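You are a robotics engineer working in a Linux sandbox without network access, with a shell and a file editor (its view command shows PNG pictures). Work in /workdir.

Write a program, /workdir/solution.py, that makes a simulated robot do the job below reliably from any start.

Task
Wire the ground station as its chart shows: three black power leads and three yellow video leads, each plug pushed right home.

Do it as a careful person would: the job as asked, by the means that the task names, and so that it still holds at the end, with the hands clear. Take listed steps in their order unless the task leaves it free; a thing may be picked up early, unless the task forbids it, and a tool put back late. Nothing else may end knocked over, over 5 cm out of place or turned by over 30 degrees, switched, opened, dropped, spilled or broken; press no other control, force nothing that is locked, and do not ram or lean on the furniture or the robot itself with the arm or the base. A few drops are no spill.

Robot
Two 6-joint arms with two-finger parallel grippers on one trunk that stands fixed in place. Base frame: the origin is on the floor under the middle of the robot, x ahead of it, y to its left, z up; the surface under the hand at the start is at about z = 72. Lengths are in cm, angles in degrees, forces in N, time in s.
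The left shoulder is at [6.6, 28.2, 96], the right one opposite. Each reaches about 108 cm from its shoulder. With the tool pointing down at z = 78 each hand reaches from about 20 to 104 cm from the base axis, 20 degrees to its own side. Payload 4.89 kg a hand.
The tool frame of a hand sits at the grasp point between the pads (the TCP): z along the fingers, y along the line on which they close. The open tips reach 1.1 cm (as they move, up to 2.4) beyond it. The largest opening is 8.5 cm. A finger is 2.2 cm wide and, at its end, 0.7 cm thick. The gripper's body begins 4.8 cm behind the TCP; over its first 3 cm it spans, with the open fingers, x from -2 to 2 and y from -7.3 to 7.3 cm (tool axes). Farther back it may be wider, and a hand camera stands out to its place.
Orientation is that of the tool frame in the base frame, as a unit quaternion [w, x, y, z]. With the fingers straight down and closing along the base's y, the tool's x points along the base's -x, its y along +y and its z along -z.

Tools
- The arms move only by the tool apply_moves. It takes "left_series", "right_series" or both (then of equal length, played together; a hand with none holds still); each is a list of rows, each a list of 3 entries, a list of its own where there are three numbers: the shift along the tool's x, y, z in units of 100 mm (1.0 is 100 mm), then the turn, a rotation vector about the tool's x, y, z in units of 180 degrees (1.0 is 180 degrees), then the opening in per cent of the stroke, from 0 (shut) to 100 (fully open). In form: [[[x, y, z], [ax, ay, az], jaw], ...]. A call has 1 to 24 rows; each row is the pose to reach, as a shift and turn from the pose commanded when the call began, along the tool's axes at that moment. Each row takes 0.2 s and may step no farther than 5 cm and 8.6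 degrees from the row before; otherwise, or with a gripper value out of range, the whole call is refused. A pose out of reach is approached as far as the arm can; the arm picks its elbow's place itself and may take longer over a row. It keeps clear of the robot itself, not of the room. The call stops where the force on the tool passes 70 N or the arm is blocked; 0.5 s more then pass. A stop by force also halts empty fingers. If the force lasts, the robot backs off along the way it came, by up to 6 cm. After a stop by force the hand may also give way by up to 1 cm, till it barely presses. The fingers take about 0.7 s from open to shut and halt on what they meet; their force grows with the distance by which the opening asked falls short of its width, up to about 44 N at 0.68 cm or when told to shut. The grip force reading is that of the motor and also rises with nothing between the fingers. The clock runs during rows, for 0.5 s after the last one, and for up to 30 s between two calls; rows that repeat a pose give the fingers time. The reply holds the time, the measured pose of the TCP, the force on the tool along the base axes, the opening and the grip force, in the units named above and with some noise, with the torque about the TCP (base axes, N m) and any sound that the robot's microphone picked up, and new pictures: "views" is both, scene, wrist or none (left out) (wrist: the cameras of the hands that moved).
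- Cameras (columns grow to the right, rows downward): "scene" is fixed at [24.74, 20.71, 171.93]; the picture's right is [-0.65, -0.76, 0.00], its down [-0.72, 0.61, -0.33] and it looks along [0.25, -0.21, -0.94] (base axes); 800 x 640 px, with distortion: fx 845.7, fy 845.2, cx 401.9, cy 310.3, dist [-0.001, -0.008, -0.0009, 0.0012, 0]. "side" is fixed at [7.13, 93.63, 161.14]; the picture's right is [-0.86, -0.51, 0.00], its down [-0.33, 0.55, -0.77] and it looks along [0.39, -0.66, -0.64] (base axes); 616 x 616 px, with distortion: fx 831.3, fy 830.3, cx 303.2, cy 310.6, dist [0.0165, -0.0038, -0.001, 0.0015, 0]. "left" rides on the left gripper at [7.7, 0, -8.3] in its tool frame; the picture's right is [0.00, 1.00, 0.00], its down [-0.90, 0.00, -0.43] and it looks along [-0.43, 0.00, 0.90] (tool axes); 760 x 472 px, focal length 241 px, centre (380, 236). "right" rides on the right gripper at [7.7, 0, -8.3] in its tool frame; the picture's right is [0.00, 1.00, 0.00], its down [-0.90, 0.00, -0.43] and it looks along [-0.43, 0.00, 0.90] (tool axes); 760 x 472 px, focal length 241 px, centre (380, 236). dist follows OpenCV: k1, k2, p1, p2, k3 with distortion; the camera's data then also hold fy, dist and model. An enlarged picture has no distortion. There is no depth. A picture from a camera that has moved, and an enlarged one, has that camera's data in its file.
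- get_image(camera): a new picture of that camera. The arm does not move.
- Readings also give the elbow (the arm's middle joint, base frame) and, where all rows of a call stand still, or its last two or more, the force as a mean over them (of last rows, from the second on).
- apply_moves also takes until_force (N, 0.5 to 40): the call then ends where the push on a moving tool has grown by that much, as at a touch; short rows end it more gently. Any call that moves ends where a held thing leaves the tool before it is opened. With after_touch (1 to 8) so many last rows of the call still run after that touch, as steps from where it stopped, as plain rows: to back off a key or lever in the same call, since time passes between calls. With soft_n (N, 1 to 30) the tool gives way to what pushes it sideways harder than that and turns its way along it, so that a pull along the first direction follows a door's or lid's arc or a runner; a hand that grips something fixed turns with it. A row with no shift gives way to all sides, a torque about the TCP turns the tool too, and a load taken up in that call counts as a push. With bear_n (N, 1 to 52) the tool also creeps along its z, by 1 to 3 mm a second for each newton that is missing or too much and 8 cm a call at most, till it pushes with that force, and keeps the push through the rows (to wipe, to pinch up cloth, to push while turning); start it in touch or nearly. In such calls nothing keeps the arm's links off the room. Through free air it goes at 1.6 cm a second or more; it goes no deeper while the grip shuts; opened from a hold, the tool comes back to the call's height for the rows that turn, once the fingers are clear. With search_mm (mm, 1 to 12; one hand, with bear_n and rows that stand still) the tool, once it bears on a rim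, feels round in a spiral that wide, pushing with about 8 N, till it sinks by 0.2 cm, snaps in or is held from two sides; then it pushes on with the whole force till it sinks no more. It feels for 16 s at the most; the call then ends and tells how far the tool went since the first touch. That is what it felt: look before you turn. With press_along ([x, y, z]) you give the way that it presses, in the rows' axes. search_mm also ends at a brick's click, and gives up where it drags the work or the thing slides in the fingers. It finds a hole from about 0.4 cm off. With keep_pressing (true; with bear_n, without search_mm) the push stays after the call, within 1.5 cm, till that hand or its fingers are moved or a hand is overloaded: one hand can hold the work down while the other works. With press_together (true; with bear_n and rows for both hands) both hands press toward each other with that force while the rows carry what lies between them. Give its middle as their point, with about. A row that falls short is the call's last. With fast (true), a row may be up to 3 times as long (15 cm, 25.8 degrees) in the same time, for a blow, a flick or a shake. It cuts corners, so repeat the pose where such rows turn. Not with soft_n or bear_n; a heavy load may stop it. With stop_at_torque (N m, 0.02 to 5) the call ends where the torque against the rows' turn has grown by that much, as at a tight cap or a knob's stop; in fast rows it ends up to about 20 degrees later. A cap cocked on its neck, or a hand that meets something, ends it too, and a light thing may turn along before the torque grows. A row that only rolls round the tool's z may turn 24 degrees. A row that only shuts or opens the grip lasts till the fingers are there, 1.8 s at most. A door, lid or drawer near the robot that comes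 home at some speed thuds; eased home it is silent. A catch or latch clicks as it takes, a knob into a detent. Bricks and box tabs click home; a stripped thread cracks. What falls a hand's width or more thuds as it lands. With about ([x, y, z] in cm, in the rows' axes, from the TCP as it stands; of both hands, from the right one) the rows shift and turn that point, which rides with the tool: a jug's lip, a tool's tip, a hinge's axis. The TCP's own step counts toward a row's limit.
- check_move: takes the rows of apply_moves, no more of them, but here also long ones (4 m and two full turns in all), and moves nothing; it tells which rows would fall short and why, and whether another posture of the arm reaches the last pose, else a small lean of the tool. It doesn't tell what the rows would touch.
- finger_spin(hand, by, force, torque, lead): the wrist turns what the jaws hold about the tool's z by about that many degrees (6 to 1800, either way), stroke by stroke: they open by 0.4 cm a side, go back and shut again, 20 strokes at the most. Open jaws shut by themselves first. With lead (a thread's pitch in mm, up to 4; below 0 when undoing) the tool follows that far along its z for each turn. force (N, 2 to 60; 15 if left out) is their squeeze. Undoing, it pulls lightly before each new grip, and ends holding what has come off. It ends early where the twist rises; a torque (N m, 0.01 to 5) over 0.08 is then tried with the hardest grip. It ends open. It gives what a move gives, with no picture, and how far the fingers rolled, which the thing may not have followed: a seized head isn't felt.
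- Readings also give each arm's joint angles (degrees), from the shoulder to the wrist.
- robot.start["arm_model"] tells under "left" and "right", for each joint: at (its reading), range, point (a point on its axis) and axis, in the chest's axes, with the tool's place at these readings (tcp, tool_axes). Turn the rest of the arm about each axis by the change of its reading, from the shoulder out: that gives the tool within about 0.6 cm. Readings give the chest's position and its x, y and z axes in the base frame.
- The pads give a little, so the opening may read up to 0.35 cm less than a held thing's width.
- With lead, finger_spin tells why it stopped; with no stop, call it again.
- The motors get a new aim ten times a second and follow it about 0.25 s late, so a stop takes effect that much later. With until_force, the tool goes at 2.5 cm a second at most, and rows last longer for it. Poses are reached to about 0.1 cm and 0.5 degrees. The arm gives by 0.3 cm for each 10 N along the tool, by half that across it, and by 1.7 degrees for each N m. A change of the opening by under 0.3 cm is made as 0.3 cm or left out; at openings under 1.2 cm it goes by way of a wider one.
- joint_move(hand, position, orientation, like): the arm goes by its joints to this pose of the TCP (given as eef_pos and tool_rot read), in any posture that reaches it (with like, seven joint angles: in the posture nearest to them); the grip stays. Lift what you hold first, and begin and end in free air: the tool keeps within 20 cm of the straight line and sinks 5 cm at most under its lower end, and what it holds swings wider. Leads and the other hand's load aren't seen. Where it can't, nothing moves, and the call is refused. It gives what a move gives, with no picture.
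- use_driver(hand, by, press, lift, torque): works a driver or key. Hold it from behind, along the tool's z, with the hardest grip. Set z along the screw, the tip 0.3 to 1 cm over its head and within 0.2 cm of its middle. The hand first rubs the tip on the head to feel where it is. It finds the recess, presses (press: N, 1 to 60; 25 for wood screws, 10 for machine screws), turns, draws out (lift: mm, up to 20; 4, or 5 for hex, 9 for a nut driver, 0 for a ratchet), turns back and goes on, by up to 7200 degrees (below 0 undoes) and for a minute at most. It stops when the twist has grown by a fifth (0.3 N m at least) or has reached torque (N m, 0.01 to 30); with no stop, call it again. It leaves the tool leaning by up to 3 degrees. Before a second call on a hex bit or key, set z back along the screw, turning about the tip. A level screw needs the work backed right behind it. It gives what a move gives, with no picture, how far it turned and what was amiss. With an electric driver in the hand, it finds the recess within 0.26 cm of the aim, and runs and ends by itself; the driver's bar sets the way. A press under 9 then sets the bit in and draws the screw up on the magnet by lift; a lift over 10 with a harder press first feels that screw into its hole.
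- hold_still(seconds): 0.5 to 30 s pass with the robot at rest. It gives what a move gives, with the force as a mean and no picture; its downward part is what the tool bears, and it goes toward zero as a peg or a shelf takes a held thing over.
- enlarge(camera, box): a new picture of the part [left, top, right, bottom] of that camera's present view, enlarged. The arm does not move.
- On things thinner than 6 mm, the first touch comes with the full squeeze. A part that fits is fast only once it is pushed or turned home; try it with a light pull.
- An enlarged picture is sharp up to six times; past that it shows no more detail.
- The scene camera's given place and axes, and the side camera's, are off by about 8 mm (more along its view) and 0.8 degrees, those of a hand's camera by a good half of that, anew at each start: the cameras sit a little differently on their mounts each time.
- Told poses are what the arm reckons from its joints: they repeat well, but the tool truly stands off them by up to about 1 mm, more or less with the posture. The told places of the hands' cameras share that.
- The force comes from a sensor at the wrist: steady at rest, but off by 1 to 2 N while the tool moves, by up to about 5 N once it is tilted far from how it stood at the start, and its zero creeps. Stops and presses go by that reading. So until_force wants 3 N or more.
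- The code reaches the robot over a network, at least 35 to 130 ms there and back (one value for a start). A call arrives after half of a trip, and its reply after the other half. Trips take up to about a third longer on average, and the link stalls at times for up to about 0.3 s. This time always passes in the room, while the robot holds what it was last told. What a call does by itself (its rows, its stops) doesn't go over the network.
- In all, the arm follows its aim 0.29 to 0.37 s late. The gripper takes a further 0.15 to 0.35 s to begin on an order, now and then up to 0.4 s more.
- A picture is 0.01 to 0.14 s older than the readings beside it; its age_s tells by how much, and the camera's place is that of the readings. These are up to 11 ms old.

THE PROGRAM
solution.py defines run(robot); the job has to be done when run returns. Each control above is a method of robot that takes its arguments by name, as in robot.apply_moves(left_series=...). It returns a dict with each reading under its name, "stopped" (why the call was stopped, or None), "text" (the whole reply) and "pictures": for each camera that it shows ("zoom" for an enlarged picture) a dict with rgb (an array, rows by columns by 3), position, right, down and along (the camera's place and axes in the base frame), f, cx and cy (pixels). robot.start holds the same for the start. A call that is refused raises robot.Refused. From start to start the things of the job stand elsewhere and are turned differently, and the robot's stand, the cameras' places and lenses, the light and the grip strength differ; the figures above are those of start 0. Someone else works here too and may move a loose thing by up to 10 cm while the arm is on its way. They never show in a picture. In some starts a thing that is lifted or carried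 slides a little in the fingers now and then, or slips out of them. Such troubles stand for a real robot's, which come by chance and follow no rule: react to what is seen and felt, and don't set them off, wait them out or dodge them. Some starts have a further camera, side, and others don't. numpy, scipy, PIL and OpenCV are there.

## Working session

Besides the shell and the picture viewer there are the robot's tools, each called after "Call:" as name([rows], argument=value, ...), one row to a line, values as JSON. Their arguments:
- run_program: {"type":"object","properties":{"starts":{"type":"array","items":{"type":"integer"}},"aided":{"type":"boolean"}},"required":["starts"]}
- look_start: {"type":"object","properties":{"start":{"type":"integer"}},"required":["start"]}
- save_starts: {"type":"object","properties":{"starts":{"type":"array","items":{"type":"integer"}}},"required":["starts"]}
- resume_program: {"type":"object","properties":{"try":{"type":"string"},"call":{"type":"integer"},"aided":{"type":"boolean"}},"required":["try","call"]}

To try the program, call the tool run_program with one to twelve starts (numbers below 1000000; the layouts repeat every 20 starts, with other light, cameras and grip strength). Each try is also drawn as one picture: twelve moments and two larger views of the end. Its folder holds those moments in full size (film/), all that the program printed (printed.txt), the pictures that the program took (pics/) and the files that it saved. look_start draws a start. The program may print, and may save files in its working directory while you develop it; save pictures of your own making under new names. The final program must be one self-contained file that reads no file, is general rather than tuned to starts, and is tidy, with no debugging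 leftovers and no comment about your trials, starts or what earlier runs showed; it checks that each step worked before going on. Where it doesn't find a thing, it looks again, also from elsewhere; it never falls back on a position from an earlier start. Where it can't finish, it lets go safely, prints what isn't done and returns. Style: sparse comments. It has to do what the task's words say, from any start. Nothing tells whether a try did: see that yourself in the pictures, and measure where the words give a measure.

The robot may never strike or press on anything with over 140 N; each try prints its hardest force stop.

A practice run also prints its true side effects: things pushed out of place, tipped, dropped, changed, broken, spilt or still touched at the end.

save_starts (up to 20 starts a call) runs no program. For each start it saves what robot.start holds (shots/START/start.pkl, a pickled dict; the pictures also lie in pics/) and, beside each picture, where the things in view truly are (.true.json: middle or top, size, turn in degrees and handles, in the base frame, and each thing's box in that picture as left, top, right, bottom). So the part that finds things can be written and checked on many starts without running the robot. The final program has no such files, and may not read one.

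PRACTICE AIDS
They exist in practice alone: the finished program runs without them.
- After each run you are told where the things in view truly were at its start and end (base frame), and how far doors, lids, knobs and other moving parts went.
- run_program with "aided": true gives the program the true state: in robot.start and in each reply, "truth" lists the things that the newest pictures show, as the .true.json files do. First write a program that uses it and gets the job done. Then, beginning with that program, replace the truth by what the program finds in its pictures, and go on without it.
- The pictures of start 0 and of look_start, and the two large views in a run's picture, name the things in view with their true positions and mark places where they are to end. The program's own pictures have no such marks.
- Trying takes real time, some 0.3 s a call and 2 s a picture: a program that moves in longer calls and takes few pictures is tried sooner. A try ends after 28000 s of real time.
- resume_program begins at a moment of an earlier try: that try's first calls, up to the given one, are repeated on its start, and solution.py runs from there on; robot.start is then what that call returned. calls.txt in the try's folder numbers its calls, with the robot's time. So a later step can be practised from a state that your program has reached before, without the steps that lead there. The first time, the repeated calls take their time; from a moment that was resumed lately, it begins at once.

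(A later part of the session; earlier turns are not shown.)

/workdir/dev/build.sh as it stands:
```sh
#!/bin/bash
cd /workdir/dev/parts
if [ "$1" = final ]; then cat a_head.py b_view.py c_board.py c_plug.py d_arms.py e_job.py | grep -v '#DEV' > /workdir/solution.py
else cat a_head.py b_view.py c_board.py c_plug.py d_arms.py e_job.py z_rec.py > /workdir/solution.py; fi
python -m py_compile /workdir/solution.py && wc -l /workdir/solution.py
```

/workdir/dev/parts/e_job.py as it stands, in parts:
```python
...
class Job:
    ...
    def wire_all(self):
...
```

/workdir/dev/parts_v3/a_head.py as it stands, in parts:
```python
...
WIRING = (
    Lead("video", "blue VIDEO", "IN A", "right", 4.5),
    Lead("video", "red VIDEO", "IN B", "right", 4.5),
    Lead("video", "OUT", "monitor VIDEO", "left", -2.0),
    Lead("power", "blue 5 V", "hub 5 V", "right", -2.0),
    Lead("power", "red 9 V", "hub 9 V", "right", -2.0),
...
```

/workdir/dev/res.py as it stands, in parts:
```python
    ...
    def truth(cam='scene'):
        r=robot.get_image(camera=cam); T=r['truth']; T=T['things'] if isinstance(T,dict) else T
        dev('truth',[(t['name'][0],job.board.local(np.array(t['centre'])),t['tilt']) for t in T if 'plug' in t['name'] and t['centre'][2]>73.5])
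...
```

```bash
cd /workdir; cat dev/parts/e_job.py
```

```text
def grasp(degrees):
    """A plug in the tool frame, fit for pushing in: at a slant to the fingers and clear of their tips."""
    axis = turn([0, np.radians(degrees), 0]) @ UP
    through = 1.88 * UP
    return Plug(through + axis * ((FINGER_CORNER - through) @ axis + 0.5), axis)


def slant(plug):
    return np.degrees(np.arctan2(plug.axis[0], plug.axis[2]))


GRASP = grasp(30)
PICKED = Plug([BODY / 2, 0.0, FINGER_CORNER[2] - 0.3], [1.0, 0.0, 0.0])
DROP = 34.0
HOME_GAP = 0.09
Choice = namedtuple("Choice", "merit plug room")


class Job:
    def __init__(self, robot):
        self.arms = Arms(robot)
        self.board = None
        self.boards = {}
        self.held = dict.fromkeys(HANDS)
        self.seated = set()
        self.missed = []

    def spot(self, aside=0.0, height=2.5):
        """Places round the point before the board where plugs are taken as they hang."""
        return self.board.at(-15, np.clip(-self.board.origin[1], -10, 10) + aside, height)

    def axes(self, hand, out, lean=0.0, axis=-UP):
        """Tool axes with the camera turned `out` degrees to the hand's own side."""
        return tool_axes(self.board.yaw - SIDE[hand] * out, lean, axis)

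    def holding(self, hand, shoulder, out, plug=None, axis=-UP, back=0.0):
        """The pose that puts a plug in the hand at `shoulder`, pointing along `axis`."""
        plug = plug or self.held[hand] or GRASP
        axes = self.axes(hand, out, slant(plug), axis)
        return shoulder - axes @ (plug.shoulder + [0, 0, back]), axes

    def trailing(self, hand, place, out):
        """The pose that holds a plug near level, its cord hanging down from `place`.

        A sharper bend would leave a kink in the cord.
        """
        plug = self.held[hand] or PICKED
        axes = self.axes(hand, out, slant(plug) - 67)
        return place - axes @ plug.at(-BODY - RELIEF) + 3.8 * self.axes(hand, out)[:, 0], axes

    def raised(self, hand, height):
        return self.arms.shifted(hand, UP * max(0.0, self.board.origin[2] + height - self.arms.pose(hand)[0][2]))

    def socket(self, hand, lead):
        return self.boards[hand].at(*SOCKETS[getattr(lead, hand)])

    def holds(self, hand):
        return self.arms.opening[hand] == 0 and self.arms.width(hand) > 0.2

    def park(self, *hands):
        goals = {}
        for hand in hands:
            home = self.board.at(-18, SIDE[hand] * 45, 30), self.axes(hand, 0)
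            x, _, z = self.board.local(self.arms.pose(hand)[0])
            if x > -8 and z < 16 and self.seated:
                self.rise(hand, 18)
            if np.linalg.norm(self.arms.pose(hand)[0] - home[0]) > 2:
                goals[hand] = [self.raised(hand, 18), home]
        try:
            if goals:
                self.arms.move(goals)
        except OutOfReach:
            for hand, poses in goals.items():
                self.arms.unfold(hand, poses[-1])

    def rise(self, hand, height):
        """Lifts the hand out of the cords, stepping aside if one of them holds it back."""
        arms = self.arms
        floor = arms.pose(hand)[0][2]
        for aside in (11, -18, 18, -11):
            if arms.feel(hand, self.raised(hand, height), 4.5):
                return
            arms.go(hand, arms.shifted(hand, UP * max(-2.5, floor - arms.pose(hand)[0][2])), speed=8)
            arms.feel(hand, arms.shifted(hand, SIDE[hand] * aside * self.board.axes[:, 1]), 4.5)
        arms.go(hand, self.raised(hand, height), speed=8)

    def release(self, hand, opening):
        self.held[hand] = None
        self.arms.grip(hand, opening)
        self.arms.go(hand, self.arms.shifted(hand, -5.5 * self.arms.pose(hand)[1][:, 2]))

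    def find_board(self):
        pictures = self.arms.robot.start["pictures"]
        score, self.board = guess_board([View(pictures[c]) for c in ("scene",) + HANDS])
        if score < 0.5:
            self.park(*HANDS)
            score, self.board = guess_board([self.arms.look(c) for c in ("scene",) + HANDS])
        self.park(*HANDS)
        for hand in HANDS:
            self.survey(hand)

    def survey(self, hand):
        """Measures the board and the camera's mount, in this hand's own reckoning."""
        views, sightings = [], []
        for _ in range(3):
            for out, lean, distance in ((0, 0, 16), (70, 10, 16), (45, 35, 16), (0, 35, 9), (-45, 35, 16), (-70, 10, 16)):
                axes = self.axes(hand, out, lean)
                self.arms.go(hand, (self.board.at(1, SIDE[hand] * 2) - axes @ [5.2, 0, distance], axes))
                view = self.arms.look(hand)
                seen = sight_sockets(view, settle_board(view, self.board))
                if len(seen) >= 4:
                    views.append(view)
                    sightings.append(seen)
            if len(views) >= 4:
                board, mount, misfit = calibrate(views, sightings, self.board)
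                dev('survey', hand, [len(s) for s in sightings], board.origin, board.yaw, misfit)  #DEV
                if misfit < 0.4:
                    self.board = self.boards[hand] = board
                    self.arms.mount[hand] = mount
                    note('cal', mount=self.arms.mount, boards={h: (b.origin, b.yaw) for h, b in self.boards.items()})  #DEV
                    return self.park(hand)
            self.board = guess_board(views + [self.arms.look("scene")])[1]
        raise Trouble("the sockets were not found")

    def failures(self, plug):
        return sum(np.linalg.norm(plug.middle - p) < 1.2 for p in self.missed)

    def plugs_on_table(self, hand, kind, view, xs, ys):
        """Lying plugs, the best to pick first."""
        board = self.boards[hand]
        sights = {k: Sight(view, k, lying=True) for k in PIN}
        rated = []
        for plug in lying_plugs(sights[kind], board.grid(xs, ys, PLUG_RADIUS - PANEL_HEIGHT)):
            x, forward = board.local(plug.middle)[0], abs(plug.axis @ board.axes[:, 0])
            cramped = np.clip(x + 1.2 * forward + 2.1 * np.sqrt(1 - forward ** 2) - BOARD_FRONT + 0.3, 0, 1)
            left, right = crowding(plug, sights.values())
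            merit = 2.5 * min(plug.score, 0.8) - 1 - 0.75 * (left + right) - cramped - 0.25 * self.failures(plug)
            if kind == "power" and x > -12 and plug.score > 0.6:
                # The loops of the front row will hang over this place later.
                merit += 0.55
            rated.append(Choice(merit, plug, np.cross(UP, plug.axis) * (1 if left < right else -1)))
        rated.sort(key=lambda choice: -choice.merit)
        dev('table', [(round(m, 2), round(p.score, 2), board.local(p.middle)[:2]) for m, p, _ in rated[:4]])  #DEV
        return rated

    def choose_plug(self, kind):
        first = "left" if kind == "video" else "right"
        rated = []
        for hand, y, factor in ((first, -5, 2.0), (OTHER[first], 20, 1.7), (first, 12, 1.5), (first, 28, 1.3)):
            y *= SIDE[hand]
            self.park(OTHER[hand])
            self.arms.opening[hand] = 5.0
            self.arms.go(hand, self.raised(hand, 18), (self.board.at(-8, y, 22), self.axes(hand, 0, -10)))
            view = self.arms.zoom(hand, self.board.at(-16, y, -PANEL_HEIGHT), factor)
            rated += self.plugs_on_table(hand, kind, view, np.arange(-29, BOARD_FRONT, 0.2), y + np.arange(-30, 30, 0.2))
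            if any(choice.merit > 0.6 for choice in rated):
                break
        if not rated:
            raise Trouble(f"no {kind} plug is in view")
        return max(rated, key=lambda choice: choice.merit)

    def over(self, plug, height):
        axes = tool_axes(np.degrees(np.arctan2(-plug.axis[1], -plug.axis[0])), 0)
        return plug.middle + UP * (PICKED.middle[2] + height), axes

    def look_closer(self, kind, choice):
        """Brings the hand that suits a lying plug over it; gives that hand and the plug as seen from there."""
        for second_look in (False, True):
            plug = choice.plug
            hand = "right" if plug.axis[1] < 0 else "left"
            self.park(OTHER[hand])
            self.arms.opening[hand] = 5.0
            self.arms.go(hand, self.raised(hand, 18), self.over(plug, 12))
            x, y, _ = self.boards[hand].local(plug.middle)
            span = np.arange(-5, 5, 0.15)
            rated = self.plugs_on_table(hand, kind, self.arms.zoom(hand, plug.middle, 3), x + span, y + span)
            for seen in rated:
                if np.linalg.norm(seen.plug.middle - plug.middle) < 1.0 and seen.plug.axis @ plug.axis > 0.9:
                    return hand, seen
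            self.missed.append(plug.middle)
            if not rated:
                break
            if second_look and len(self.missed) > 2:
                # Where the pictures keep disagreeing, the fingers have to tell.
                return hand, choice
            choice = rated[0]
        raise Trouble("the plug is not where it was seen")

    def pinch(self, hand, plug, opening, leeway):
        """Lowers the fingers to the table and shuts them; False if they land on something."""
        arms = self.arms
        arms.opening[hand] = opening
        arms.go(hand, self.over(plug, 5))
        arms.go(hand, self.over(plug, 2), speed=12)
        arms.feel(hand, self.over(plug, 0), 6)
        if arms.pose(hand)[0][2] > self.over(plug, leeway)[0][2]:
            return False
        arms.grip(hand, 0)
        dev('pinched', hand, self.board.local(plug.middle), arms.width(hand))  #DEV
        return True

    def drag_clear(self, hand, plug, room):
        """Pulls a hemmed-in plug into the open by its cord."""
        cord = Plug(plug.at(-4.0 - 1.5 * (self.failures(plug) % 3)) + 0.35 * room - 0.15 * UP, plug.axis)
        x, y, z = self.board.local(plug.middle + 4.5 * room + 3.5 * plug.axis)
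        goal = Plug(cord.shoulder + self.board.at(np.clip(x, -23, -9), y, z) - plug.middle, plug.axis)
        if self.pinch(hand, cord, 1.6, 0.5):
            self.arms.play(self.arms.plan({hand: [self.over(cord, 2), self.over(goal, 2), self.over(goal, 0.6)]}, 10))
        self.release(hand, 2.0)

    def pick(self, kind):
        """Takes a lead by one plug, just as that lies."""
        arms = self.arms
        hand, (_, plug, room) = self.look_closer(kind, self.choose_plug(kind))
        shut = self.pinch(hand, plug, 2.3, 0.25)
        if not shut or not 0.9 < arms.width(hand) < 1.45:
            hemmed_in = arms.width(hand) > 0.9
            self.release(hand, 2.3)
            if hemmed_in:
                self.drag_clear(hand, plug, room)
            self.missed.append(plug.middle)
            raise Trouble("the fingers did not close on one plug")
        # Drawn out lengthwise, a lead does not lift others that lie across it.
        y = np.clip(self.board.local(plug.middle)[1] + SIDE[hand] * 16, -16, 16)
        arms.go(hand, self.over(plug, 2.5), speed=10)
        if not arms.feel(hand, self.trailing(hand, self.board.at(-13, y, 18), 80), 5 + self.failures(plug)):
            if self.holds(hand):
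                arms.go(hand, self.over(plug, 2.5), self.over(plug, 0.8), speed=10)
            self.release(hand, 3.0)
            self.rise(hand, 18)
            self.missed.append(plug.middle)
            raise Trouble("the lead was held back")
        self.missed = []
        arms.go(hand, self.dangling(hand), gently=True)

    def dangling(self, hand, out=60, rise=0.0):
        """The pose at which the lead's other plug hangs at the spot."""
        return self.trailing(hand, self.spot() + UP * (DROP + rise), out)

    def hand_over(self, holder, kind):
        """Lifts the lead clear and takes its free plug with the other hand."""
        arms, taker = self.arms, OTHER[holder]
        self.park(taker)
        if np.linalg.norm(arms.pose(holder)[0] - self.dangling(holder)[0]) > 2:
            self.rise(holder, 44)
            arms.go(holder, self.dangling(holder), gently=True)
        arms.opening[taker] = 5.0
        arms.go(taker, *(self.holding(taker, self.spot(), 110, back=back) for back in (22, 12)))
        self.take(taker, kind)

    def side_by_side(self):
        self.arms.move({h: [self.raised(h, 14), self.holding(h, self.spot(SIDE[h] * 10, 18), 70)]
                        for h in HANDS}, 18)

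    def retake(self, hand, kind):
        """Lets this hand's plug hang from the other hand, and takes it anew."""
        holder = OTHER[hand]
        self.side_by_side()
        self.arms.move({holder: [self.dangling(holder)],
                        hand: [self.holding(hand, self.spot(SIDE[hand], 6), 70)]}, 16)
        self.release(hand, 5.0)
        self.take(hand, kind)

    def toward(self, hand, plug, out=60):
        """By how many degrees a hanging plug's pin points toward the hand."""
        return np.degrees(np.arctan2(plug.axis @ self.axes(hand, out)[:, 0], -plug.axis[2]))

    def grasp_for(self, hand, plug, out=60, lean=36):
        """The grasp at which the hand leans clear of the cord that the plug hangs from."""
        toward = self.toward(hand, plug, out)
        return grasp(max(min(np.clip(lean + toward, 15, 44), 60 + toward), 0))

    def watch(self, hand, kind, guess, reach):
        """Looks at the hanging plug from three sides, once it has come to rest."""
        sights = []
        for out in (120, 90, 60):
            hold = self.grasp_for(hand, guess, out)
            self.arms.go(hand, self.holding(hand, guess.shoulder, out, hold, guess.axis, reach + 2.5))
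            if not sights:
                self.arms.wait(3.0)
            sights.append(Sight(self.arms.zoom(hand, guess.middle, 12 / reach), kind))
        if not self.holds(OTHER[hand]):
            raise Trouble("the lead slipped")
        plug = hanging_plug(sights, guess.middle, reach)
        if plug is not None: dev('hanging', hand, self.board.local(plug.shoulder), plug.axis, [s.score(plug.shoulder, plug.axis)[0] for s in sights])  #DEV
        if plug is not None: note('hanging', shoulder=plug.shoulder, axis=plug.axis, middle=guess.middle, reach=reach, kind=kind)  #DEV
        return sights, plug

    def present(self, holder, plug):
        """Raises a crooked plug and turns its pin away from the free hand; gives its new pose."""
        away = -self.axes(OTHER[holder], 60)[:, 0]
        wanted = np.degrees(np.arctan2(np.cross(plug.axis, away)[2], plug.axis @ away))
        out = np.clip(60 - SIDE[holder] * wanted, -10, 140)
        offset = plug.shoulder - self.spot()
        rise = np.clip(9 - offset[2], 0, 8)
        self.arms.go(holder, self.dangling(holder, out, rise), gently=True)
        return Plug(offset, plug.axis).carried((self.spot() + rise * UP, about_z(SIDE[holder] * (60 - out))))

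    def take(self, hand, kind):
        """Takes the hanging plug so that it can be pushed in."""
        guess, reach, lean, presented = Plug(self.spot(), -UP), 5.5, 36, False
        for attempt in range(6):
            sights, plug = self.watch(hand, kind, guess, reach)
            if plug is None or plug.score < 0.45:
                if plug is not None:
                    guess = Plug(guess.shoulder + (plug.middle - guess.middle) * [0.5, 0.5, 0.9], guess.axis)
                if reach > 6 and not presented:
                    guess, presented = self.present(OTHER[hand], guess), True
                reach = 7.5
                continue
            if not presented and (angle_between(plug.axis, -UP) > 26 or self.toward(hand, plug) > 12):
                guess, presented = self.present(OTHER[hand], plug), True
                continue
            steady = min(s.score(plug.shoulder, plug.axis)[0] for s in sights) > 0.5
            if steady or attempt:
                if self.close_on(hand, kind, plug, sights, self.grasp_for(hand, plug, lean=lean)):
                    return
                lean = 44
        self.stretch_out(OTHER[hand])
        raise Trouble("the hanging plug could not be taken")

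    def close_on(self, hand, kind, plug, sights, hold):
        arms = self.arms
        arms.go(hand, *(self.holding(hand, plug.shoulder, 60, hold, plug.axis, back) for back in (4, 0)), speed=12)
        near = Sight(arms.zoom(hand, plug.middle, 4), kind)
        now = refine(plug, [near], near.view.axes.T[:2], [], reaches=(0.4, 0.25, 0.12))
        dev('close', 'slant', slant(hold), 'toward', self.toward(hand, plug), near.score(plug.shoulder, plug.axis), now.shoulder - plug.shoulder, now.score)  #DEV
        if now.score > 0.25 and np.linalg.norm(now.shoulder - plug.shoulder) < 0.3:
            plug = refine(plug, sights + [near], np.eye(3), np.eye(3)[:2])
            arms.go(hand, self.holding(hand, plug.shoulder, 60, hold, plug.axis))
            arms.grip(hand, 0)
            if abs(arms.width(hand) - 2 * PLUG_RADIUS) < 0.2:
                self.held[hand] = hold
                if self.check_grasp(hand, kind, arms.zoom(hand, plug.middle, 4)):
                    return True
        self.release(hand, 5.0)
        return False

    def check_grasp(self, hand, kind, view, least_score=0.8):
        """Follows a plug that has slid in the fingers; False if it can no longer be pushed home."""
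        pose = self.arms.pose(hand)
        plug, sight = self.held[hand].carried(pose), Sight(view, kind)
        slides = np.arange(-1.0, 1.5, 0.05)
        scores = sight.score(plug.shoulder + slides[:, None] * plug.axis, plug.axis, 0.1, FRONT)
        plug = refine(Plug(plug.at(slides[np.argmax(scores)]), plug.axis), [sight],
                      [plug.axis, pose[1][:, 1]], [], FRONT, (0.12, 0.08))
        dev('grasp', hand, plug.within(pose).shoulder - grasp(slant(self.held[hand])).shoulder, plug.score, self.arms.width(hand))  #DEV
        if plug.score > least_score:
            self.held[hand] = plug.within(pose)
        return 0.15 < (self.held[hand].shoulder - FINGER_CORNER) @ self.held[hand].axis < 1.5

    def aside(self, hand, lead):
        """Where a hand waits with its plug while the other one works at its socket."""
        offset = self.board.axes @ [lead.trail, SIDE[hand] * 19, 13]
        return self.holding(hand, self.socket(OTHER[hand], lead) + offset, 50)

    def seat(self, hand, lead):
        """Pushes the held plug home, lets go of it and parks the hand."""
        arms, name, socket = self.arms, getattr(lead, hand), self.socket(hand, lead)

        def above(height, x=0.0, y=0.0):
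            shoulder = socket + self.board.axes @ [x, y, PIN[lead.kind] + height]
            return self.holding(hand, shoulder, 12)

        def sweep(reach, height):
            """Circles over the socket, clear of the aerials, so that no cord stays under the plug."""
            angle = np.arange(0, 13, 0.6)
            radius = np.minimum(angle / 6, 1) * reach
            x = np.minimum(radius * np.cos(angle), 0.4 if SOCKETS[name][0] > 5 else reach)
            way = [above(*p) for p in zip(np.maximum(0.6 - angle / 8, height), x, radius * np.sin(angle))]
            if not arms.play({hand: way}, until_force=5):
                arms.go(hand, arms.shifted(hand, 0.2 * UP))
            arms.go(hand, above(0.25), speed=4)

        arms.go(hand, above(9, lead.trail), above(6.5, lead.trail), above(6.5, -1), speed=16)
        for attempt, search in enumerate((5, 8, 10, 12)):
            arms.go(hand, above(4, -1), above(1.2), speed=12)
            view = arms.zoom(hand, socket + UP * 2, 3.2)
            if not self.check_grasp(hand, lead.kind, view, 0.5 if attempt else 0.8):
                break
            seen = find_socket(view, self.boards[hand], name)
            dev('socket', name, None if seen is None else seen - socket)  #DEV
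            if seen is not None and np.linalg.norm(seen - socket) < 0.35:
                socket = seen
            if seen is None or attempt:
                sweep(1.8, 0.1)
            else:
                sweep(1.3, 0.25)
            snapped = arms.push_in(hand, above(0)[0][2], search)
            dev('pushed', self.held[hand].carried(arms.pose(hand)).shoulder - socket, snapped)  #DEV
            if snapped:
                self.release(hand, 2.8)
                gap = self.inspect(hand, socket, lead.kind)
                dev('gap', name, gap)  #DEV
                if gap is None or gap < HOME_GAP:
                    self.seated.add(name)
                    return self.park(hand)
                self.draw_out(hand, socket + UP * gap)
            else:
                arms.go(hand, self.raised(hand, 6.5), speed=6)
        self.held[hand] = None
        raise Trouble(f"the plug did not go into {name}")

    def inspect(self, hand, socket, kind):
        """A standing plug's gap; as a cord may be in the way, a doubtful one is measured twice."""
        def measure():
            return standing_gap(self.arms.zoom(hand, socket + UP * 2, 3), socket, kind)

        gap = measure()
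        if gap is not None and -0.13 < gap < HOME_GAP:
            return gap
        dev('doubt', gap)  #DEV
        self.rise(hand, 18)
        self.face(hand, socket)
        return measure()

    def draw_out(self, hand, shoulder):
        arms = self.arms
        arms.go(hand, *(self.holding(hand, shoulder, 12, back=b) for b in (3, 0)), speed=10)
        arms.grip(hand, 0)
        pops = arms.sounds["pop"]
        arms.go(hand, self.holding(hand, shoulder + UP * 3, 12), speed=4)
        arms.sounds["pop"] = pops
        if not self.holds(hand):
            raise Trouble("the plug could not be drawn out")
        self.held[hand] = GRASP

    def face(self, hand, socket):
        """Brings the open hand to where it sees a socket and can take its plug."""
        self.arms.opening[hand] = 2.8
        self.arms.go(hand, self.raised(hand, 18), self.holding(hand, socket + UP * 10, 12, back=8))
        self.arms.go(hand, self.holding(hand, socket, 12, back=5.5), speed=14)

    def unplug(self, hand, lead):
        socket = self.socket(hand, lead)
        self.face(hand, socket)
        self.seated.discard(getattr(lead, hand))
        self.draw_out(hand, socket)
        self.arms.go(hand, self.raised(hand, 14), speed=14)

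    def recheck(self):
        """Looks at every seated plug, and pushes in again those that have come loose."""
        for lead in WIRING:
            for hand in HANDS:
                name, socket = getattr(lead, hand), self.socket(hand, lead)
                if name in self.seated:
                    self.face(hand, socket)
                    gap = self.inspect(hand, socket, lead.kind)
                    dev('recheck', name, gap)  #DEV
                    if gap is None or gap > 2 * HOME_GAP:
                        self.seated.discard(name)
                        if gap is not None:
                            self.draw_out(hand, socket + UP * gap)
                            self.seat(hand, lead)
                    self.park(hand)

    def stretch_out(self, hand):
        """Lays a hanging lead along the table, its plugs apart."""
        self.park(OTHER[hand])
        way = ((-10, 38), (-10, 28), (10, 3 - PANEL_HEIGHT))
        self.arms.go(hand, *(self.trailing(hand, self.board.at(-14, SIDE[hand] * y, z), 85) for y, z in way), speed=14)
        self.release(hand, 4.0)

    def lay_down(self):
        """Puts whatever the hands hold on the table in front of the board."""
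        holders = [h for h in HANDS if self.holds(h)]
        self.park(*(h for h in HANDS if h not in holders))
        if len(holders) == 2:
            self.side_by_side()
        goals = {}
        for hand in holders:
            y = np.clip(self.board.local(self.arms.pose(hand)[0])[1], -18, 18)
            goals[hand] = [self.raised(hand, 14)] + [
                self.holding(hand, self.board.at(-12, y, z), 70) for z in (10, 1.5 - PANEL_HEIGHT)]
        if goals:
            self.arms.move(goals, 14)
        for hand in holders:
            self.release(hand, 4.0)
        self.park(*HANDS)

    def advance(self, lead):
        """Does the next step for one lead, from whatever state it is in."""
        for hand in HANDS:
            if not self.holds(hand) or abs(self.arms.width(hand) - 2 * PLUG_RADIUS) > 0.25:
                self.held[hand] = None
        holders = [h for h in HANDS if self.holds(h)]
        loose = [h for h in HANDS if getattr(lead, h) not in self.seated]
        poor = [h for h in loose if self.held[h] is None]
        if len(loose) == 1:
            hand, other = loose[0], OTHER[loose[0]]
            if not poor:
                self.park(other)
                return self.seat(hand, lead)
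            if hand in holders:
                self.arms.go(hand, self.raised(hand, 12), self.aside(hand, lead), speed=14)
            else:
                self.park(hand)
            self.unplug(other, lead)
        elif not holders:
            self.pick(lead.kind)
        elif len(holders) == 1:
            self.hand_over(holders[0], lead.kind)
        elif poor:
            self.retake(poor[0], lead.kind)
        else:
            first, second = lead.first, OTHER[lead.first]
            start = self.socket(first, lead) + self.board.axes @ [lead.trail, 0, 13]
            self.side_by_side()
            self.arms.move({first: [self.holding(first, start, 12)], second: [self.aside(second, lead)]}, 16)
            self.seat(first, lead)

    def wired(self, lead):
        return lead.left in self.seated and lead.right in self.seated

    def attempt(self, step, *arguments):
        try:
            step(*arguments)
            return True
        except Trouble as trouble:
            dev('TROUBLE', step.__name__, trouble)  #DEV
            print(f"{step.__name__}: {trouble}")
            self.arms.wait(1.0)
            return False

    def wire(self, lead):
        dev('LEAD', *lead[:3])  #DEV
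        troubles = 0
        while not self.wired(lead) and troubles < 8:
            troubles += not self.attempt(self.advance, lead)
        self.attempt(self.lay_down) or self.attempt(self.lay_down)
        self.arms.look("scene")  #DEV

    def wire_all(self):
        turns = Counter()
        while todo := [lead for lead in WIRING if not self.wired(lead) and turns[lead] < 3]:
            turns[todo[0]] += 1
            self.wire(todo[0])
            if self.arms.sounds.pop("pop", 0):
                self.attempt(self.recheck)
                self.attempt(self.lay_down)


def run(robot):
    robot = Rec(robot)  #DEV
    job = Job(robot)
    if job.attempt(job.find_board) or job.attempt(job.find_board):
        job.wire_all()
    for lead in WIRING:
        if not job.wired(lead):
            print(f"Not done: the {lead.kind} lead from {lead.left} to {lead.right}.")
```

```bash
cd /workdir; cat dev/res.py dev/x3.py; cat dev/parts/z_rec.py; cat dev/odd.sh dev/lg.sh; ls runs | tail -20; nproc
```

```text
import sys; sys.path.insert(0,'dev')
from common import *
import os
run,snip=sys.argv[1:3]
os.system('dev/build.sh')
cal=[r[3] for r in records(run) if r[2]=='note:cal'][-1]
s=open('solution.py').read()
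s+=f'''

def run(robot):
    robot=Rec(robot); job=Job(robot); arms=job.arms
    arms.mount={{h:np.array(v) for h,v in { {h:v.tolist() for h,v in cal['mount'].items()} }.items()}}
    job.boards={{h:Frame(*v) for h,v in { {h:(v[0].tolist(),v[1]) for h,v in cal['boards'].items()} }.items()}}
    job.board=job.boards['right']
    note('cal', mount=arms.mount, boards={{h: (b.origin, b.yaw) for h, b in job.boards.items()}})
    for h in HANDS:
        if arms.width(h)<1.5: arms.opening[h]=0
    def truth(cam='scene'):
        r=robot.get_image(camera=cam); T=r['truth']; T=T['things'] if isinstance(T,dict) else T
        dev('truth',[(t['name'][0],job.board.local(np.array(t['centre'])),t['tilt']) for t in T if 'plug' in t['name'] and t['centre'][2]>73.5])
    def experiment():
'''+''.join('        '+l for l in open(snip))+'''
    try: experiment()
    except Trouble as t: dev('TROUBLE',t)
'''
open('solution.py','w').write(s)
for l in WIRING[:3]: job.seated |= {l.left,l.right}
job.wire(WIRING[3])
truth()


import pickle as _pk, time as _time, sys as _sys
_REC=[None]; _T0=_time.time()
def _fmt(v):
    if isinstance(v,np.ndarray): return '['+' '.join('%.2f'%x for x in v.ravel())+']'
    if isinstance(v,(float,np.floating)): return '%.2f'%v
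    if isinstance(v,(list,tuple)): return '('+', '.join(_fmt(x) for x in v)+')'
    return str(v)
def dev(*a):
    r=_REC[0]; r.log.write('%4d t=%5.0f r=%4.0f '%(r.n,r.t,_time.time()-_T0)+' '.join(_fmt(v) for v in a)+'\n'); r.log.flush()
def note(name,**kw): _REC[0].note(name,**kw)
class Rec:
    def __init__(s, robot):
        _REC[0]=s; s.r=robot; s.start=robot.start; s.Refused=robot.Refused; s.n=0; s.t=0; s.tag=''; s.f=open('rec.pkl','wb'); s.log=open('log.txt','w'); s.put('start',{},robot.start)
    def put(s,name,kw,r):
        d={k:v for k,v in r.items() if k!='pictures'}
        d['pictures']={c:{**p,'rgb':cv2.imencode('.jpg',np.asarray(p['rgb']),[cv2.IMWRITE_JPEG_QUALITY,97,cv2.IMWRITE_JPEG_SAMPLING_FACTOR,cv2.IMWRITE_JPEG_SAMPLING_FACTOR_444])[1]} for c,p in r.get('pictures',{}).items()}
        _pk.dump((s.n,s.tag,name,kw,d),s.f); s.f.flush()
    def note(s,name,**kw): _pk.dump((s.n,s.tag,'note:'+name,kw,{'pictures':{}}),s.f); s.f.flush()
    def __getattr__(s,name):
        fn=getattr(s.r,name)
        def call(**kw):
            f=_sys._getframe(1); tag=''
            while f and not tag:
                if type(f.f_locals.get('self')).__name__=='Job': tag=f.f_code.co_name
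                f=f.f_back
            s.tag=tag
            r=fn(**kw); s.n+=1; s.t=r.get('t',s.t); s.put(name,kw,r)
            extra=[l for l in r['text'].split('\n') if not l.startswith(('left_','right_','chest','t:','left joints','right joints')) and l.strip()]
            if extra and name not in('get_image','enlarge'): dev('   [%s]'%tag,' | '.join(e.replace('; the commanded pose is now the measured one','')[:110] for e in extra))
            return r
        return call
#!/bin/bash
# odd.sh RUNPREFIX : unusual events in all starts of a run
for d in /workdir/runs/$1*; do r=$(basename $d); echo "== $r"; grep -v 'tool went since' $d/log.txt | sed 's/ r= *[0-9]*//; s/t= */t=/' | awk '/ close /{n++; if ($NF<0.5 || /\] \[[^]]*0\.[2-9][0-9][^]]*\] [0-9.]+$/) print; next} / hanging /{h++; next} / grasp /{ if ($(NF-1)<0.6 || /\[[^]]*0\.[3-9][0-9][^]]*\]/) print; next} /socket .* None/{print; next} /\[seat\] stopped in row [12] /{next} / search /{next} /table|pinched| socket |LEAD|survey|heard: (a )?snap/{next} / pushed .*True/{next} / gap .* (-0\.[01][0-9]|0\.0[0-8])$/{next} {print} END{print "close",n,"hanging",h}' | cut -c1-${2:-130}; done
#!/bin/bash
# lg.sh RUN from to : condensed log
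awk -v a=${2:-0} -v b=${3:-99999} '$1>=a && $1<=b' /workdir/runs/$1*/log.txt | grep -v 'tool went since' | sed 's/ r= *[0-9]*//; s/t= */t=/' | cut -c1-${4:-150}
020_start26
020_start27
020_start34
020_start36
020_start39
020_start5
021_start39
022_start20
023_start20
023_start28
023_start29
023_start30
023_start31
023_start32
023_start33
023_start35
023_start37
023_start39
023_start40
023_start59
2
```

```bash
cd /workdir; cat > dev/x4.py <<'E'
for l in WIRING[:5]: job.seated |= {l.left,l.right}
job.wire_all()
truth()
E
python dev/res.py 023_start31 dev/x4.py; dev/lg.sh 023_start31 425 445; dev/lg.sh 023_start37 415 440
```

```text
1238 /workdir/solution.py
 425 t=938 grasp left [-0.04 0.05 -0.06] 0.97 1.25
 425 t=938 socket red 9 V [-0.05 -0.01 0.00]
 428 t=947    [seat] stopped in row 2 (left hand): the force on the tool changed by as much as was asked; the commanded pose now li
 429 t=948    [seat] stopped in row 2 (left hand): the force on the tool changed by as much as was asked; the commanded pose now li
 430 t=950    [seat] heard: snap
 431 t=951 pushed [-0.03 -0.00 -0.02] True
 434 t=954 gap red 9 V 0.02
 438 t=968 LEAD power hub 12 V monitor 12 V
 441 t=977 table ((0.12, 0.52, [-18.93 0.84]))
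 445 t=993 table ((0.18, 0.59, [-18.99 0.98]))
 415 t=908 grasp left [0.01 0.13 0.02] 0.99 1.25
 415 t=908 socket red 9 V [-0.20 0.03 0.00]
 418 t=917    [seat] stopped in row 2 (left hand): the force on the tool changed by as much as was asked; the commanded pose now li
 419 t=918    [seat] stopped in row 2 (left hand): the force on the tool changed by as much as was asked; the commanded pose now li
 420 t=920    [seat] heard: snap
 421 t=921 pushed [0.11 -0.01 -0.17] True
 424 t=924 gap red 9 V -0.04
 428 t=937 LEAD power hub 12 V monitor 12 V
 431 t=946 table ((0.20, 0.49, [-7.52 7.40]), (0.19, 0.48, [-10.10 11.68]), (-0.79, 0.53, [-4.88 15.62]))
 435 t=962 table ((0.28, 0.51, [-7.52 7.35]), (-0.32, 0.68, [-4.78 -2.65]))
 439 t=974 table ((0.32, 0.53, [-10.35 8.12]))
```

Call:
resume_program(try="023_start31", call=438, aided=true)

```text
start 31: the program ran to its end; ended at 1895 s after 345 calls; force stops 0; side effects: none; picture: runs/024_start31/film.png
truly, at the start (base frame, cm): power lead middle [32.7, 21.5, 72.3]; power plug middle [30.4, 11.3, 72.6], turned -90.0 degrees; power plug middle [33.8, 11.2, 72.6], turned -96.0 degrees; power lead middle [40.0, 13.9, 72.4]; power plug middle [35.3, 4.6, 72.6], turned 168.0 degrees; power plug middle [38.5, 3.7, 72.6], turned 156.0 degrees; power lead middle [43.1, 12.9, 72.3]; power plug middle [44.3, 2.6, 72.6], turned 11.0 degrees; power plug middle [47.4, 3.4, 72.6], turned 12.0 degrees; video lead middle [28.2, -22.0, 72.2]; video plug middle [31.7, -12.0, 72.6], turned 152.0 degrees; video plug middle [34.7, -13.6, 72.6], turned 149.0 degrees; video lead middle [35.2, -14.9, 72.3]; video plug middle [34.1, -4.3, 72.6], turned -98.0 degrees; video plug middle [37.5, -4.5, 72.6],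 turned -95.0 degrees; video lead middle [49.6, -23.5, 72.2]
truly, at the end (base frame, cm): power lead middle [61.2, 9.2, 81.2]; power plug middle [55.6, 12.5, 76.8], turned -64.0 degrees; power plug middle [55.4, 4.3, 76.8], turned 120.0 degrees; power lead middle [60.4, -13.0, 82.8]; power plug middle [55.4, -5.3, 76.8], turned 131.0 degrees; power plug middle [55.8, -20.0, 76.8], turned -50.0 degrees; power lead middle [54.3, 10.0, 85.0]; power plug middle [55.4, -0.5, 76.8], turned 108.0 degrees; power plug middle [55.7, 20.5, 76.8], turned -89.0 degrees; video lead middle [57.9, 9.7, 79.3]; video plug middle [60.6, 20.5, 76.6], turned 117.0 degrees; video plug middle [61.7, -0.5, 76.6], turned -139.0 degrees; video lead middle [63.4, -12.6, 82.5]; video plug middle [55.8, -14.0, 76.6], turned -109.0 degrees; video plug middle [61.7, -5.3, 76.6], turned 53.0 degrees; video lead middle [57.3, 7.9, 78.6]
advance: the fingers did not close on one plug
advance: the fingers did not close on one plug
advance: the fingers did not close on one plug
advance: the fingers did not close on one plug
advance: the fingers did not close on one plug
advance: the fingers did not close on one plug
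advance: the fingers did not close on one plug
advance: the fingers did not close on one plug
```

```bash
cd /workdir; dev/lg.sh 024_start31 0 999 170
```

```text
   0 t=0 LEAD power hub 12 V monitor 12 V
   3 t=977 table ((0.09, 0.51, [-18.81 0.06]))
   7 t=992 table ((-0.06, 0.49, [-19.01 1.05]))
  11 t=1005 table ((0.24, 0.53, [-18.62 -0.06]))
  13 t=1008 table ((0.57, 0.77, [-18.72 1.01]))
  17 t=1022 table ((0.41, 0.59, [-18.23 -0.89]), (-0.13, 0.47, [-20.08 1.27]))
  22 t=1041 table ((0.49, 0.61, [-18.10 -1.05]))
  26 t=1048 pinched right [-18.10 -1.05 -2.80] 0.29
  28 t=1050 TROUBLE advance the fingers did not close on one plug
  32 t=1063 table ((0.42, 0.72, [-20.04 2.04]))
  36 t=1078 table ((-0.36, 0.48, [-18.65 2.00]))
  40 t=1090 table ((-0.06, 0.46, [-18.81 2.69]))
  42 t=1094 table ((0.15, 0.62, [-17.93 0.81]))
  46 t=1107 table ((0.50, 0.60, [-17.06 -2.14]), (-0.14, 0.52, [-18.14 0.82]))
  48 t=1110 table ((0.25, 0.50, [-16.91 -2.48]), (-0.20, 0.50, [-18.24 0.11]), (-0.44, 0.50, [-19.30 2.51]))
  52 t=1116 pinched left [-17.01 -2.41 -2.85] 0.29
  54 t=1118 TROUBLE advance the fingers did not close on one plug
  60 t=1138 table ((-0.09, 0.54, [-18.48 1.60]))
  64 t=1153 table ((-0.11, 0.58, [-18.53 1.89]))
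  68 t=1166 table ((0.26, 0.53, [-18.27 2.98]))
  70 t=1170 table ((-0.16, 0.51, [-18.31 1.70]))
  74 t=1182 table ((0.20, 0.63, [-18.48 2.25]))
  79 t=1201 table ((-0.22, 0.52, [-18.04 0.06]), (-0.92, 0.45, [-19.43 2.75]))
  82 t=1206    [pinch] stopped in row 6 (right hand): the force on the tool changed by as much as was asked; the commanded pose now l
  88 t=1214 pinched right [-20.13 9.16 -3.00] 0.00
  91 t=1221 TROUBLE advance the fingers did not close on one plug
  95 t=1232 table ((-0.65, 0.52, [-18.46 1.62]))
  99 t=1247 table ((-0.81, 0.60, [-18.54 1.81]))
 103 t=1260 table ((-0.49, 0.55, [-18.24 1.38]))
 105 t=1263 table ((-0.64, 0.54, [-18.20 1.49]))
 108 t=1273 table ((-0.13, 0.55, [-17.56 -1.71]), (-0.53, 0.50, [-20.23 1.98]), (-0.53, 0.58, [-18.14 3.00]))
 113 t=1292 table ((-0.19, 0.53, [-17.52 -1.74]), (-0.70, 0.63, [-18.27 1.46]))
 117 t=1298 pinched left [-17.62 -1.67 -2.85] 0.29
 119 t=1300 TROUBLE advance the fingers did not close on one plug
 125 t=1320 table ((-1.07, 0.54, [-18.30 1.80]))
 129 t=1335 table ((-0.82, 0.57, [-18.06 1.31]))
 133 t=1348 table ((-0.67, 0.48, [-18.06 2.90]), (-0.98, 0.48, [-18.81 1.24]))
 135 t=1351 table ((-1.07, 0.45, [-17.97 1.54]))
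 139 t=1364 table ((-0.68, 0.47, [-18.66 0.73]), (-1.01, 0.53, [-18.03 2.18]))
 145 t=1386 table ((-0.06, 0.58, [-18.24 0.00]), (-0.69, 0.63, [-18.15 3.03]))
 148 t=1392    [pinch] stopped in row 6 (right hand): the force on the tool changed by as much as was asked; the commanded pose now l
 153 t=1398    [pinch] stopped in row 6 (right hand): the force on the tool changed by as much as was asked; the commanded pose now l
 155 t=1401 TROUBLE advance the fingers did not close on one plug
 160 t=1416 table ((-0.23, 0.53, [-19.80 2.25]), (-1.18, 0.48, [-18.18 2.25]))
 164 t=1430 table ((-1.09, 0.56, [-18.18 2.37]))
 168 t=1443 table ((-0.38, 0.45, [-17.87 -1.39]), (-0.71, 0.50, [-19.76 2.22]), (-0.76, 0.53, [-18.17 3.11]))
 170 t=1447 table ((-1.31, 0.57, [-17.97 1.49]))
 174 t=1460 table ((-0.58, 0.47, [-17.73 -1.88]), (-1.00, 0.63, [-18.03 2.17]), (-1.82, 0.52, [-19.46 1.60]))
 176 t=1463 table ((0.36, 0.55, [-17.00 -3.73]), (-0.85, 0.48, [-19.84 2.28]), (-1.81, 0.59, [-18.27 1.81]))
 180 t=1470 pinched left [-17.84 -1.80 -2.85] 0.29
 182 t=1472 TROUBLE advance the fingers did not close on one plug
 188 t=1492 table ((-0.31, 0.58, [-19.91 2.25]), (-1.15, 0.48, [-18.13 2.18]))
 192 t=1507 table ((-0.44, 0.68, [-17.60 3.06]))
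 196 t=1520 table ((-0.20, 0.58, [-19.86 2.20]), (-0.86, 0.47, [-18.01 3.09]))
 198 t=1524 table ((-0.69, 0.58, [-19.74 2.14]))
 202 t=1536 table ((-0.62, 0.48, [-18.32 -0.83]), (-0.86, 0.66, [-17.96 2.12]))
 207 t=1556 table ((-0.54, 0.59, [-18.04 -1.42]), (-0.99, 0.50, [-19.94 2.19]), (-1.14, 0.56, [-18.08 2.26]))
 211 t=1563 pinched right [-18.04 -1.42 -2.80] 0.20
 213 t=1566 TROUBLE advance the fingers did not close on one plug
 217 t=1578 table ((-0.52, 0.60, [-20.63 1.92]))
 221 t=1593 table ((-1.91, 0.62, [-19.27 1.55]))
 225 t=1606 table ((-0.53, 0.60, [-20.51 1.86]))
 227 t=1610 table ((-2.37, 0.49, [-19.23 1.75]))
 231 t=1622 table ((-1.95, 0.64, [-19.08 1.42]))
 236 t=1640 table ((-0.82, 0.46, [-21.16 1.83]), (-2.30, 0.53, [-19.38 1.72]))
 239 t=1645    [pinch] stopped in row 6 (right hand): the force on the tool changed by as much as was asked; the commanded pose now l
 245 t=1654 pinched right [-19.13 5.72 -2.95] 0.52
 248 t=1660 TROUBLE advance the fingers did not close on one plug
 252 t=1670 LEAD power hub 12 V monitor 12 V
 255 t=1680 table ((0.52, 0.63, [-14.50 -0.52]), (0.23, 0.49, [-15.14 -7.99]), (0.13, 0.45, [-11.91 -15.95]), (0.00, 0.86, [-18.90 -1.65]))
 259 t=1695 table ((0.37, 0.55, [-15.00 -1.34]))
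 263 t=1708 table ((0.64, 0.66, [-14.44 -0.57]), (0.00, 0.91, [-18.82 -1.70]))
 268 t=1724 table ((0.54, 0.63, [-14.45 -0.47]), (-0.12, 0.75, [-18.85 -1.61]))
 272 t=1730 pinched left [-14.56 -0.39 -2.85] 1.19
 287 t=1776 hanging right [-14.73 0.80 6.99] [0.06 0.09 -0.99] (0.67, 0.61, 0.58)
 289 t=1779 close slant 29.94 toward -6.06 [0.71] [-0.01 -0.01 -0.01] 0.71
 292 t=1782 grasp right [0.03 -0.05 0.04] 0.75 1.19
 303 t=1803 hanging left [-15.17 0.39 5.41] [-0.04 0.04 -1.00] (0.68, 0.81, 0.61)
 305 t=1807 close slant 39.12 toward 3.12 [0.82] [-0.00 0.01 -0.01] 0.81
 308 t=1810 grasp left [-0.03 0.05 -0.03] 0.91 1.25
 314 t=1824 grasp left [-0.04 0.09 -0.05] 0.99 1.25
 314 t=1824 socket hub 12 V [0.02 -0.01 0.00]
 317 t=1833    [seat] stopped in row 2 (left hand): the force on the tool changed by as much as was asked; the commanded pose now li
 318 t=1834    [seat] stopped in row 2 (left hand): the force on the tool changed by as much as was asked; the commanded pose now li
 319 t=1836    [seat] heard: snap
 320 t=1837 pushed [-0.00 0.00 -0.06] True
 323 t=1840 gap hub 12 V 0.00
 330 t=1864 grasp right [0.00 -0.02 0.00] 0.55 1.19
 330 t=1864 socket monitor 12 V [0.07 0.00 0.00]
 333 t=1873    [seat] stopped in row 2 (right hand): the force on the tool changed by as much as was asked; the commanded pose now l
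 334 t=1874    [seat] stopped in row 2 (right hand): the force on the tool changed by as much as was asked; the commanded pose now l
 335 t=1875    [seat] stopped in row 2 (right hand): the force on the tool changed by as much as was asked; the commanded pose now l
 336 t=1877    [seat] heard: snap
 337 t=1878 pushed [0.00 0.03 -0.02] True
 340 t=1881 gap monitor 12 V 0.00
 345 t=1894 truth ((p, [0.06 13.02 1.27], 0), (p, [-0.10 4.82 1.27], 0), (p, [-0.06 -4.78 1.27], 1), (p, [0.40 -19.48 1.27], 1), (p, [-0.08 0.02 1.27], 1), (p, [0.13 21.0
```

```bash
cd /workdir; cat dev/sh.py dev/ly.py dev/common.py
```

```text
import sys; sys.path.insert(0,'dev')
from common import *
run=sys.argv[1]; cols=int(sys.argv[2]); W=int(sys.argv[3]); sel=sys.argv[4:]
R=records(run); ims=[];names=[]
for n,tag,name,kw,r in R:
    for c,p in r['pictures'].items():
        ok=False
        for s in sel:
            if s[0].isdigit():
                a,_,b=s.partition('-'); ok|=int(a)<=n<=int(b or a)
            else: ok|= s==tag or s==tag+':'+c
        if ok: ims.append(dec(p)['rgb']); names.append(f'{n} {tag} {c}')
print(names); tile(ims,cols,W,names=names)
import sys; sys.path.insert(0,'dev')
from common import *
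exec(''.join(open('dev/parts/'+f).read() for f in('a_head.py','b_view.py','c_board.py','c_plug.py')))
run=sys.argv[1]; kind=sys.argv[2]; ns=[int(a) for a in sys.argv[3:]]
R=records(run); cal=[r[3] for r in R if r[2]=='note:cal'][-1]
ims=[];names=[]
for n,tag,name,kw,r in R:
    if n in ns and name=='enlarge':
        h=kw['camera']; B=Frame(*cal['boards'][h]); v=View(dec(r['pictures']['zoom']),cal['mount'][h])
        T=[t for t in true_things(r) if t['name']==kind+' plug' and t['centre'][2]<73.5]
        c=np.mean([B.local(np.array(t['centre'])) for t in T],0)
        print(n,[(B.local(np.array(t['centre'])).round(2).tolist(),t['tilt']) for t in T])
        span=np.arange(-5,5,0.15); S=Sight(v,kind,lying=True)
        P=lying_plugs(S,B.grid(c[0]+span,c[1]+span,PLUG_RADIUS-PANEL_HEIGHT))
        print('   ',[(B.local(p.middle).round(2).tolist(),p.axis.round(2).tolist(),round(p.score,2)) for p in P])
        im=draw(v,P,outline); u=v.project(B.at(*c)).astype(int); w=int(v.focal[0]/5)
        ims.append(im[max(u[1]-w,0):u[1]+w,max(u[0]-w,0):u[0]+w]); names.append(n)
        f=S.glint if S.glint is not None else S.fill
        ims.append((f*120)[max(u[1]-w,0):u[1]+w,max(u[0]-w,0):u[0]+w]); names.append('glint')
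tile(ims,4,400,400,names=names)
import pickle, json, numpy as np, cv2
def load(s): return pickle.load(open(f'/workdir/shots/{s}/start.pkl','rb'))
def proj(p,P):
    P=np.asarray(P,float); d=P-np.asarray(p['position'])
    z=d@np.asarray(p['along']); x=(d@np.asarray(p['right']))/z; y=(d@np.asarray(p['down']))/z
    if p.get('dist') is not None:
        k1,k2,p1,p2,k3=p['dist']; r2=x*x+y*y; k=1+k1*r2+k2*r2*r2+k3*r2**3
        x,y=x*k+2*p1*x*y+p2*(r2+2*x*x), y*k+p1*(r2+2*y*y)+2*p2*x*y
    return np.stack([x*p['f']+p['cx'],y*p.get('fy',p['f'])+p['cy']],-1)
def ortho(p,x0,x1,y0,y1,z,res):
    xs=np.arange(x1,x0,-res); ys=np.arange(y1,y0,-res)
    X,Y=np.meshgrid(xs,ys,indexing='ij')
    uv=proj(p,np.stack([X,Y,np.full_like(X,z)],-1)).astype(np.float32)
    return cv2.remap(p['rgb'],uv[...,0],uv[...,1],cv2.INTER_CUBIC)
def things(s):
    out=[]
    for c in ('scene','side','left','right'):
        try: t=json.load(open(f'/workdir/shots/{s}/pics/000_{c}.true.json'))['things']
        except FileNotFoundError: continue
        for a in t:
            if not any(b['name']==a['name'] and b['centre']==a['centre'] for b in out): out.append(a)
    return out
def loadpic(path):
    p=json.load(open(path[:-4]+'.json')); p['rgb']=cv2.imread(path)[:,:,::-1].copy()
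    for k in('position','right','down','along'): p[k]=np.array(p[k])
    return p
def records(run):
    import glob
    f=open(glob.glob(f'/workdir/runs/{run}*/rec.pkl')[0],'rb'); out=[]
    while True:
        try: out.append(pickle.load(f))
        except (EOFError,pickle.UnpicklingError): break
    return out
def dec(p): return {**p,'rgb':cv2.imdecode(p['rgb'],1)}
def true_things(r):
    t=r.get('truth') or []
    return t['things'] if isinstance(t,dict) else t
def tile(ims,cols,W,H=None,names=None,out='/workdir/dev/m0.png'):
    H=H or int(W*0.63); o=[]
    for k,im in enumerate(ims):
        im=np.clip(im,0,255).astype(np.uint8)
        if im.ndim==2: im=np.dstack([im]*3)
        s=min(W/im.shape[1],H/im.shape[0]); im=cv2.resize(im,None,fx=s,fy=s,interpolation=cv2.INTER_AREA)[:H,:W,::-1]
        c=np.zeros((H,W,3),np.uint8); c[:im.shape[0],:im.shape[1]]=im
        if names: cv2.putText(c,str(names[k]),(5,H-8),0,0.55,(255,0,255),2)
        o.append(c)
    while len(o)%cols: o.append(np.zeros_like(o[0]))
    cv2.imwrite(out,np.vstack([np.hstack(o[i:i+cols]) for i in range(0,len(o),cols)]))
def draw(view,plugs,outline,im=None,col=(255,0,255)):
    im=view.rgb.copy() if im is None else im
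    for p in plugs:
        pts,_=outline(p.shoulder[None],p.axis[None],view.place)
        for q in view.project(pts[0]): cv2.circle(im,(int(round(q[0]*8)),int(round(q[1]*8))),int(8*max(1,view.focal[0]/500)),col,-1,cv2.LINE_AA,3)
        q=view.project(p.at(1.5)); cv2.putText(im,'%.2f'%p.score,(int(q[0]),int(q[1])),0,0.5,col,1)
    return im
```

```bash
cd /workdir; python dev/sh.py 024_start31 3 640 3 7 17 22 46 48
```

```text
['3 choose_plug zoom', '7 choose_plug zoom', '17 look_closer zoom', '22 look_closer zoom', '46 look_closer zoom', '48 look_closer zoom']
```

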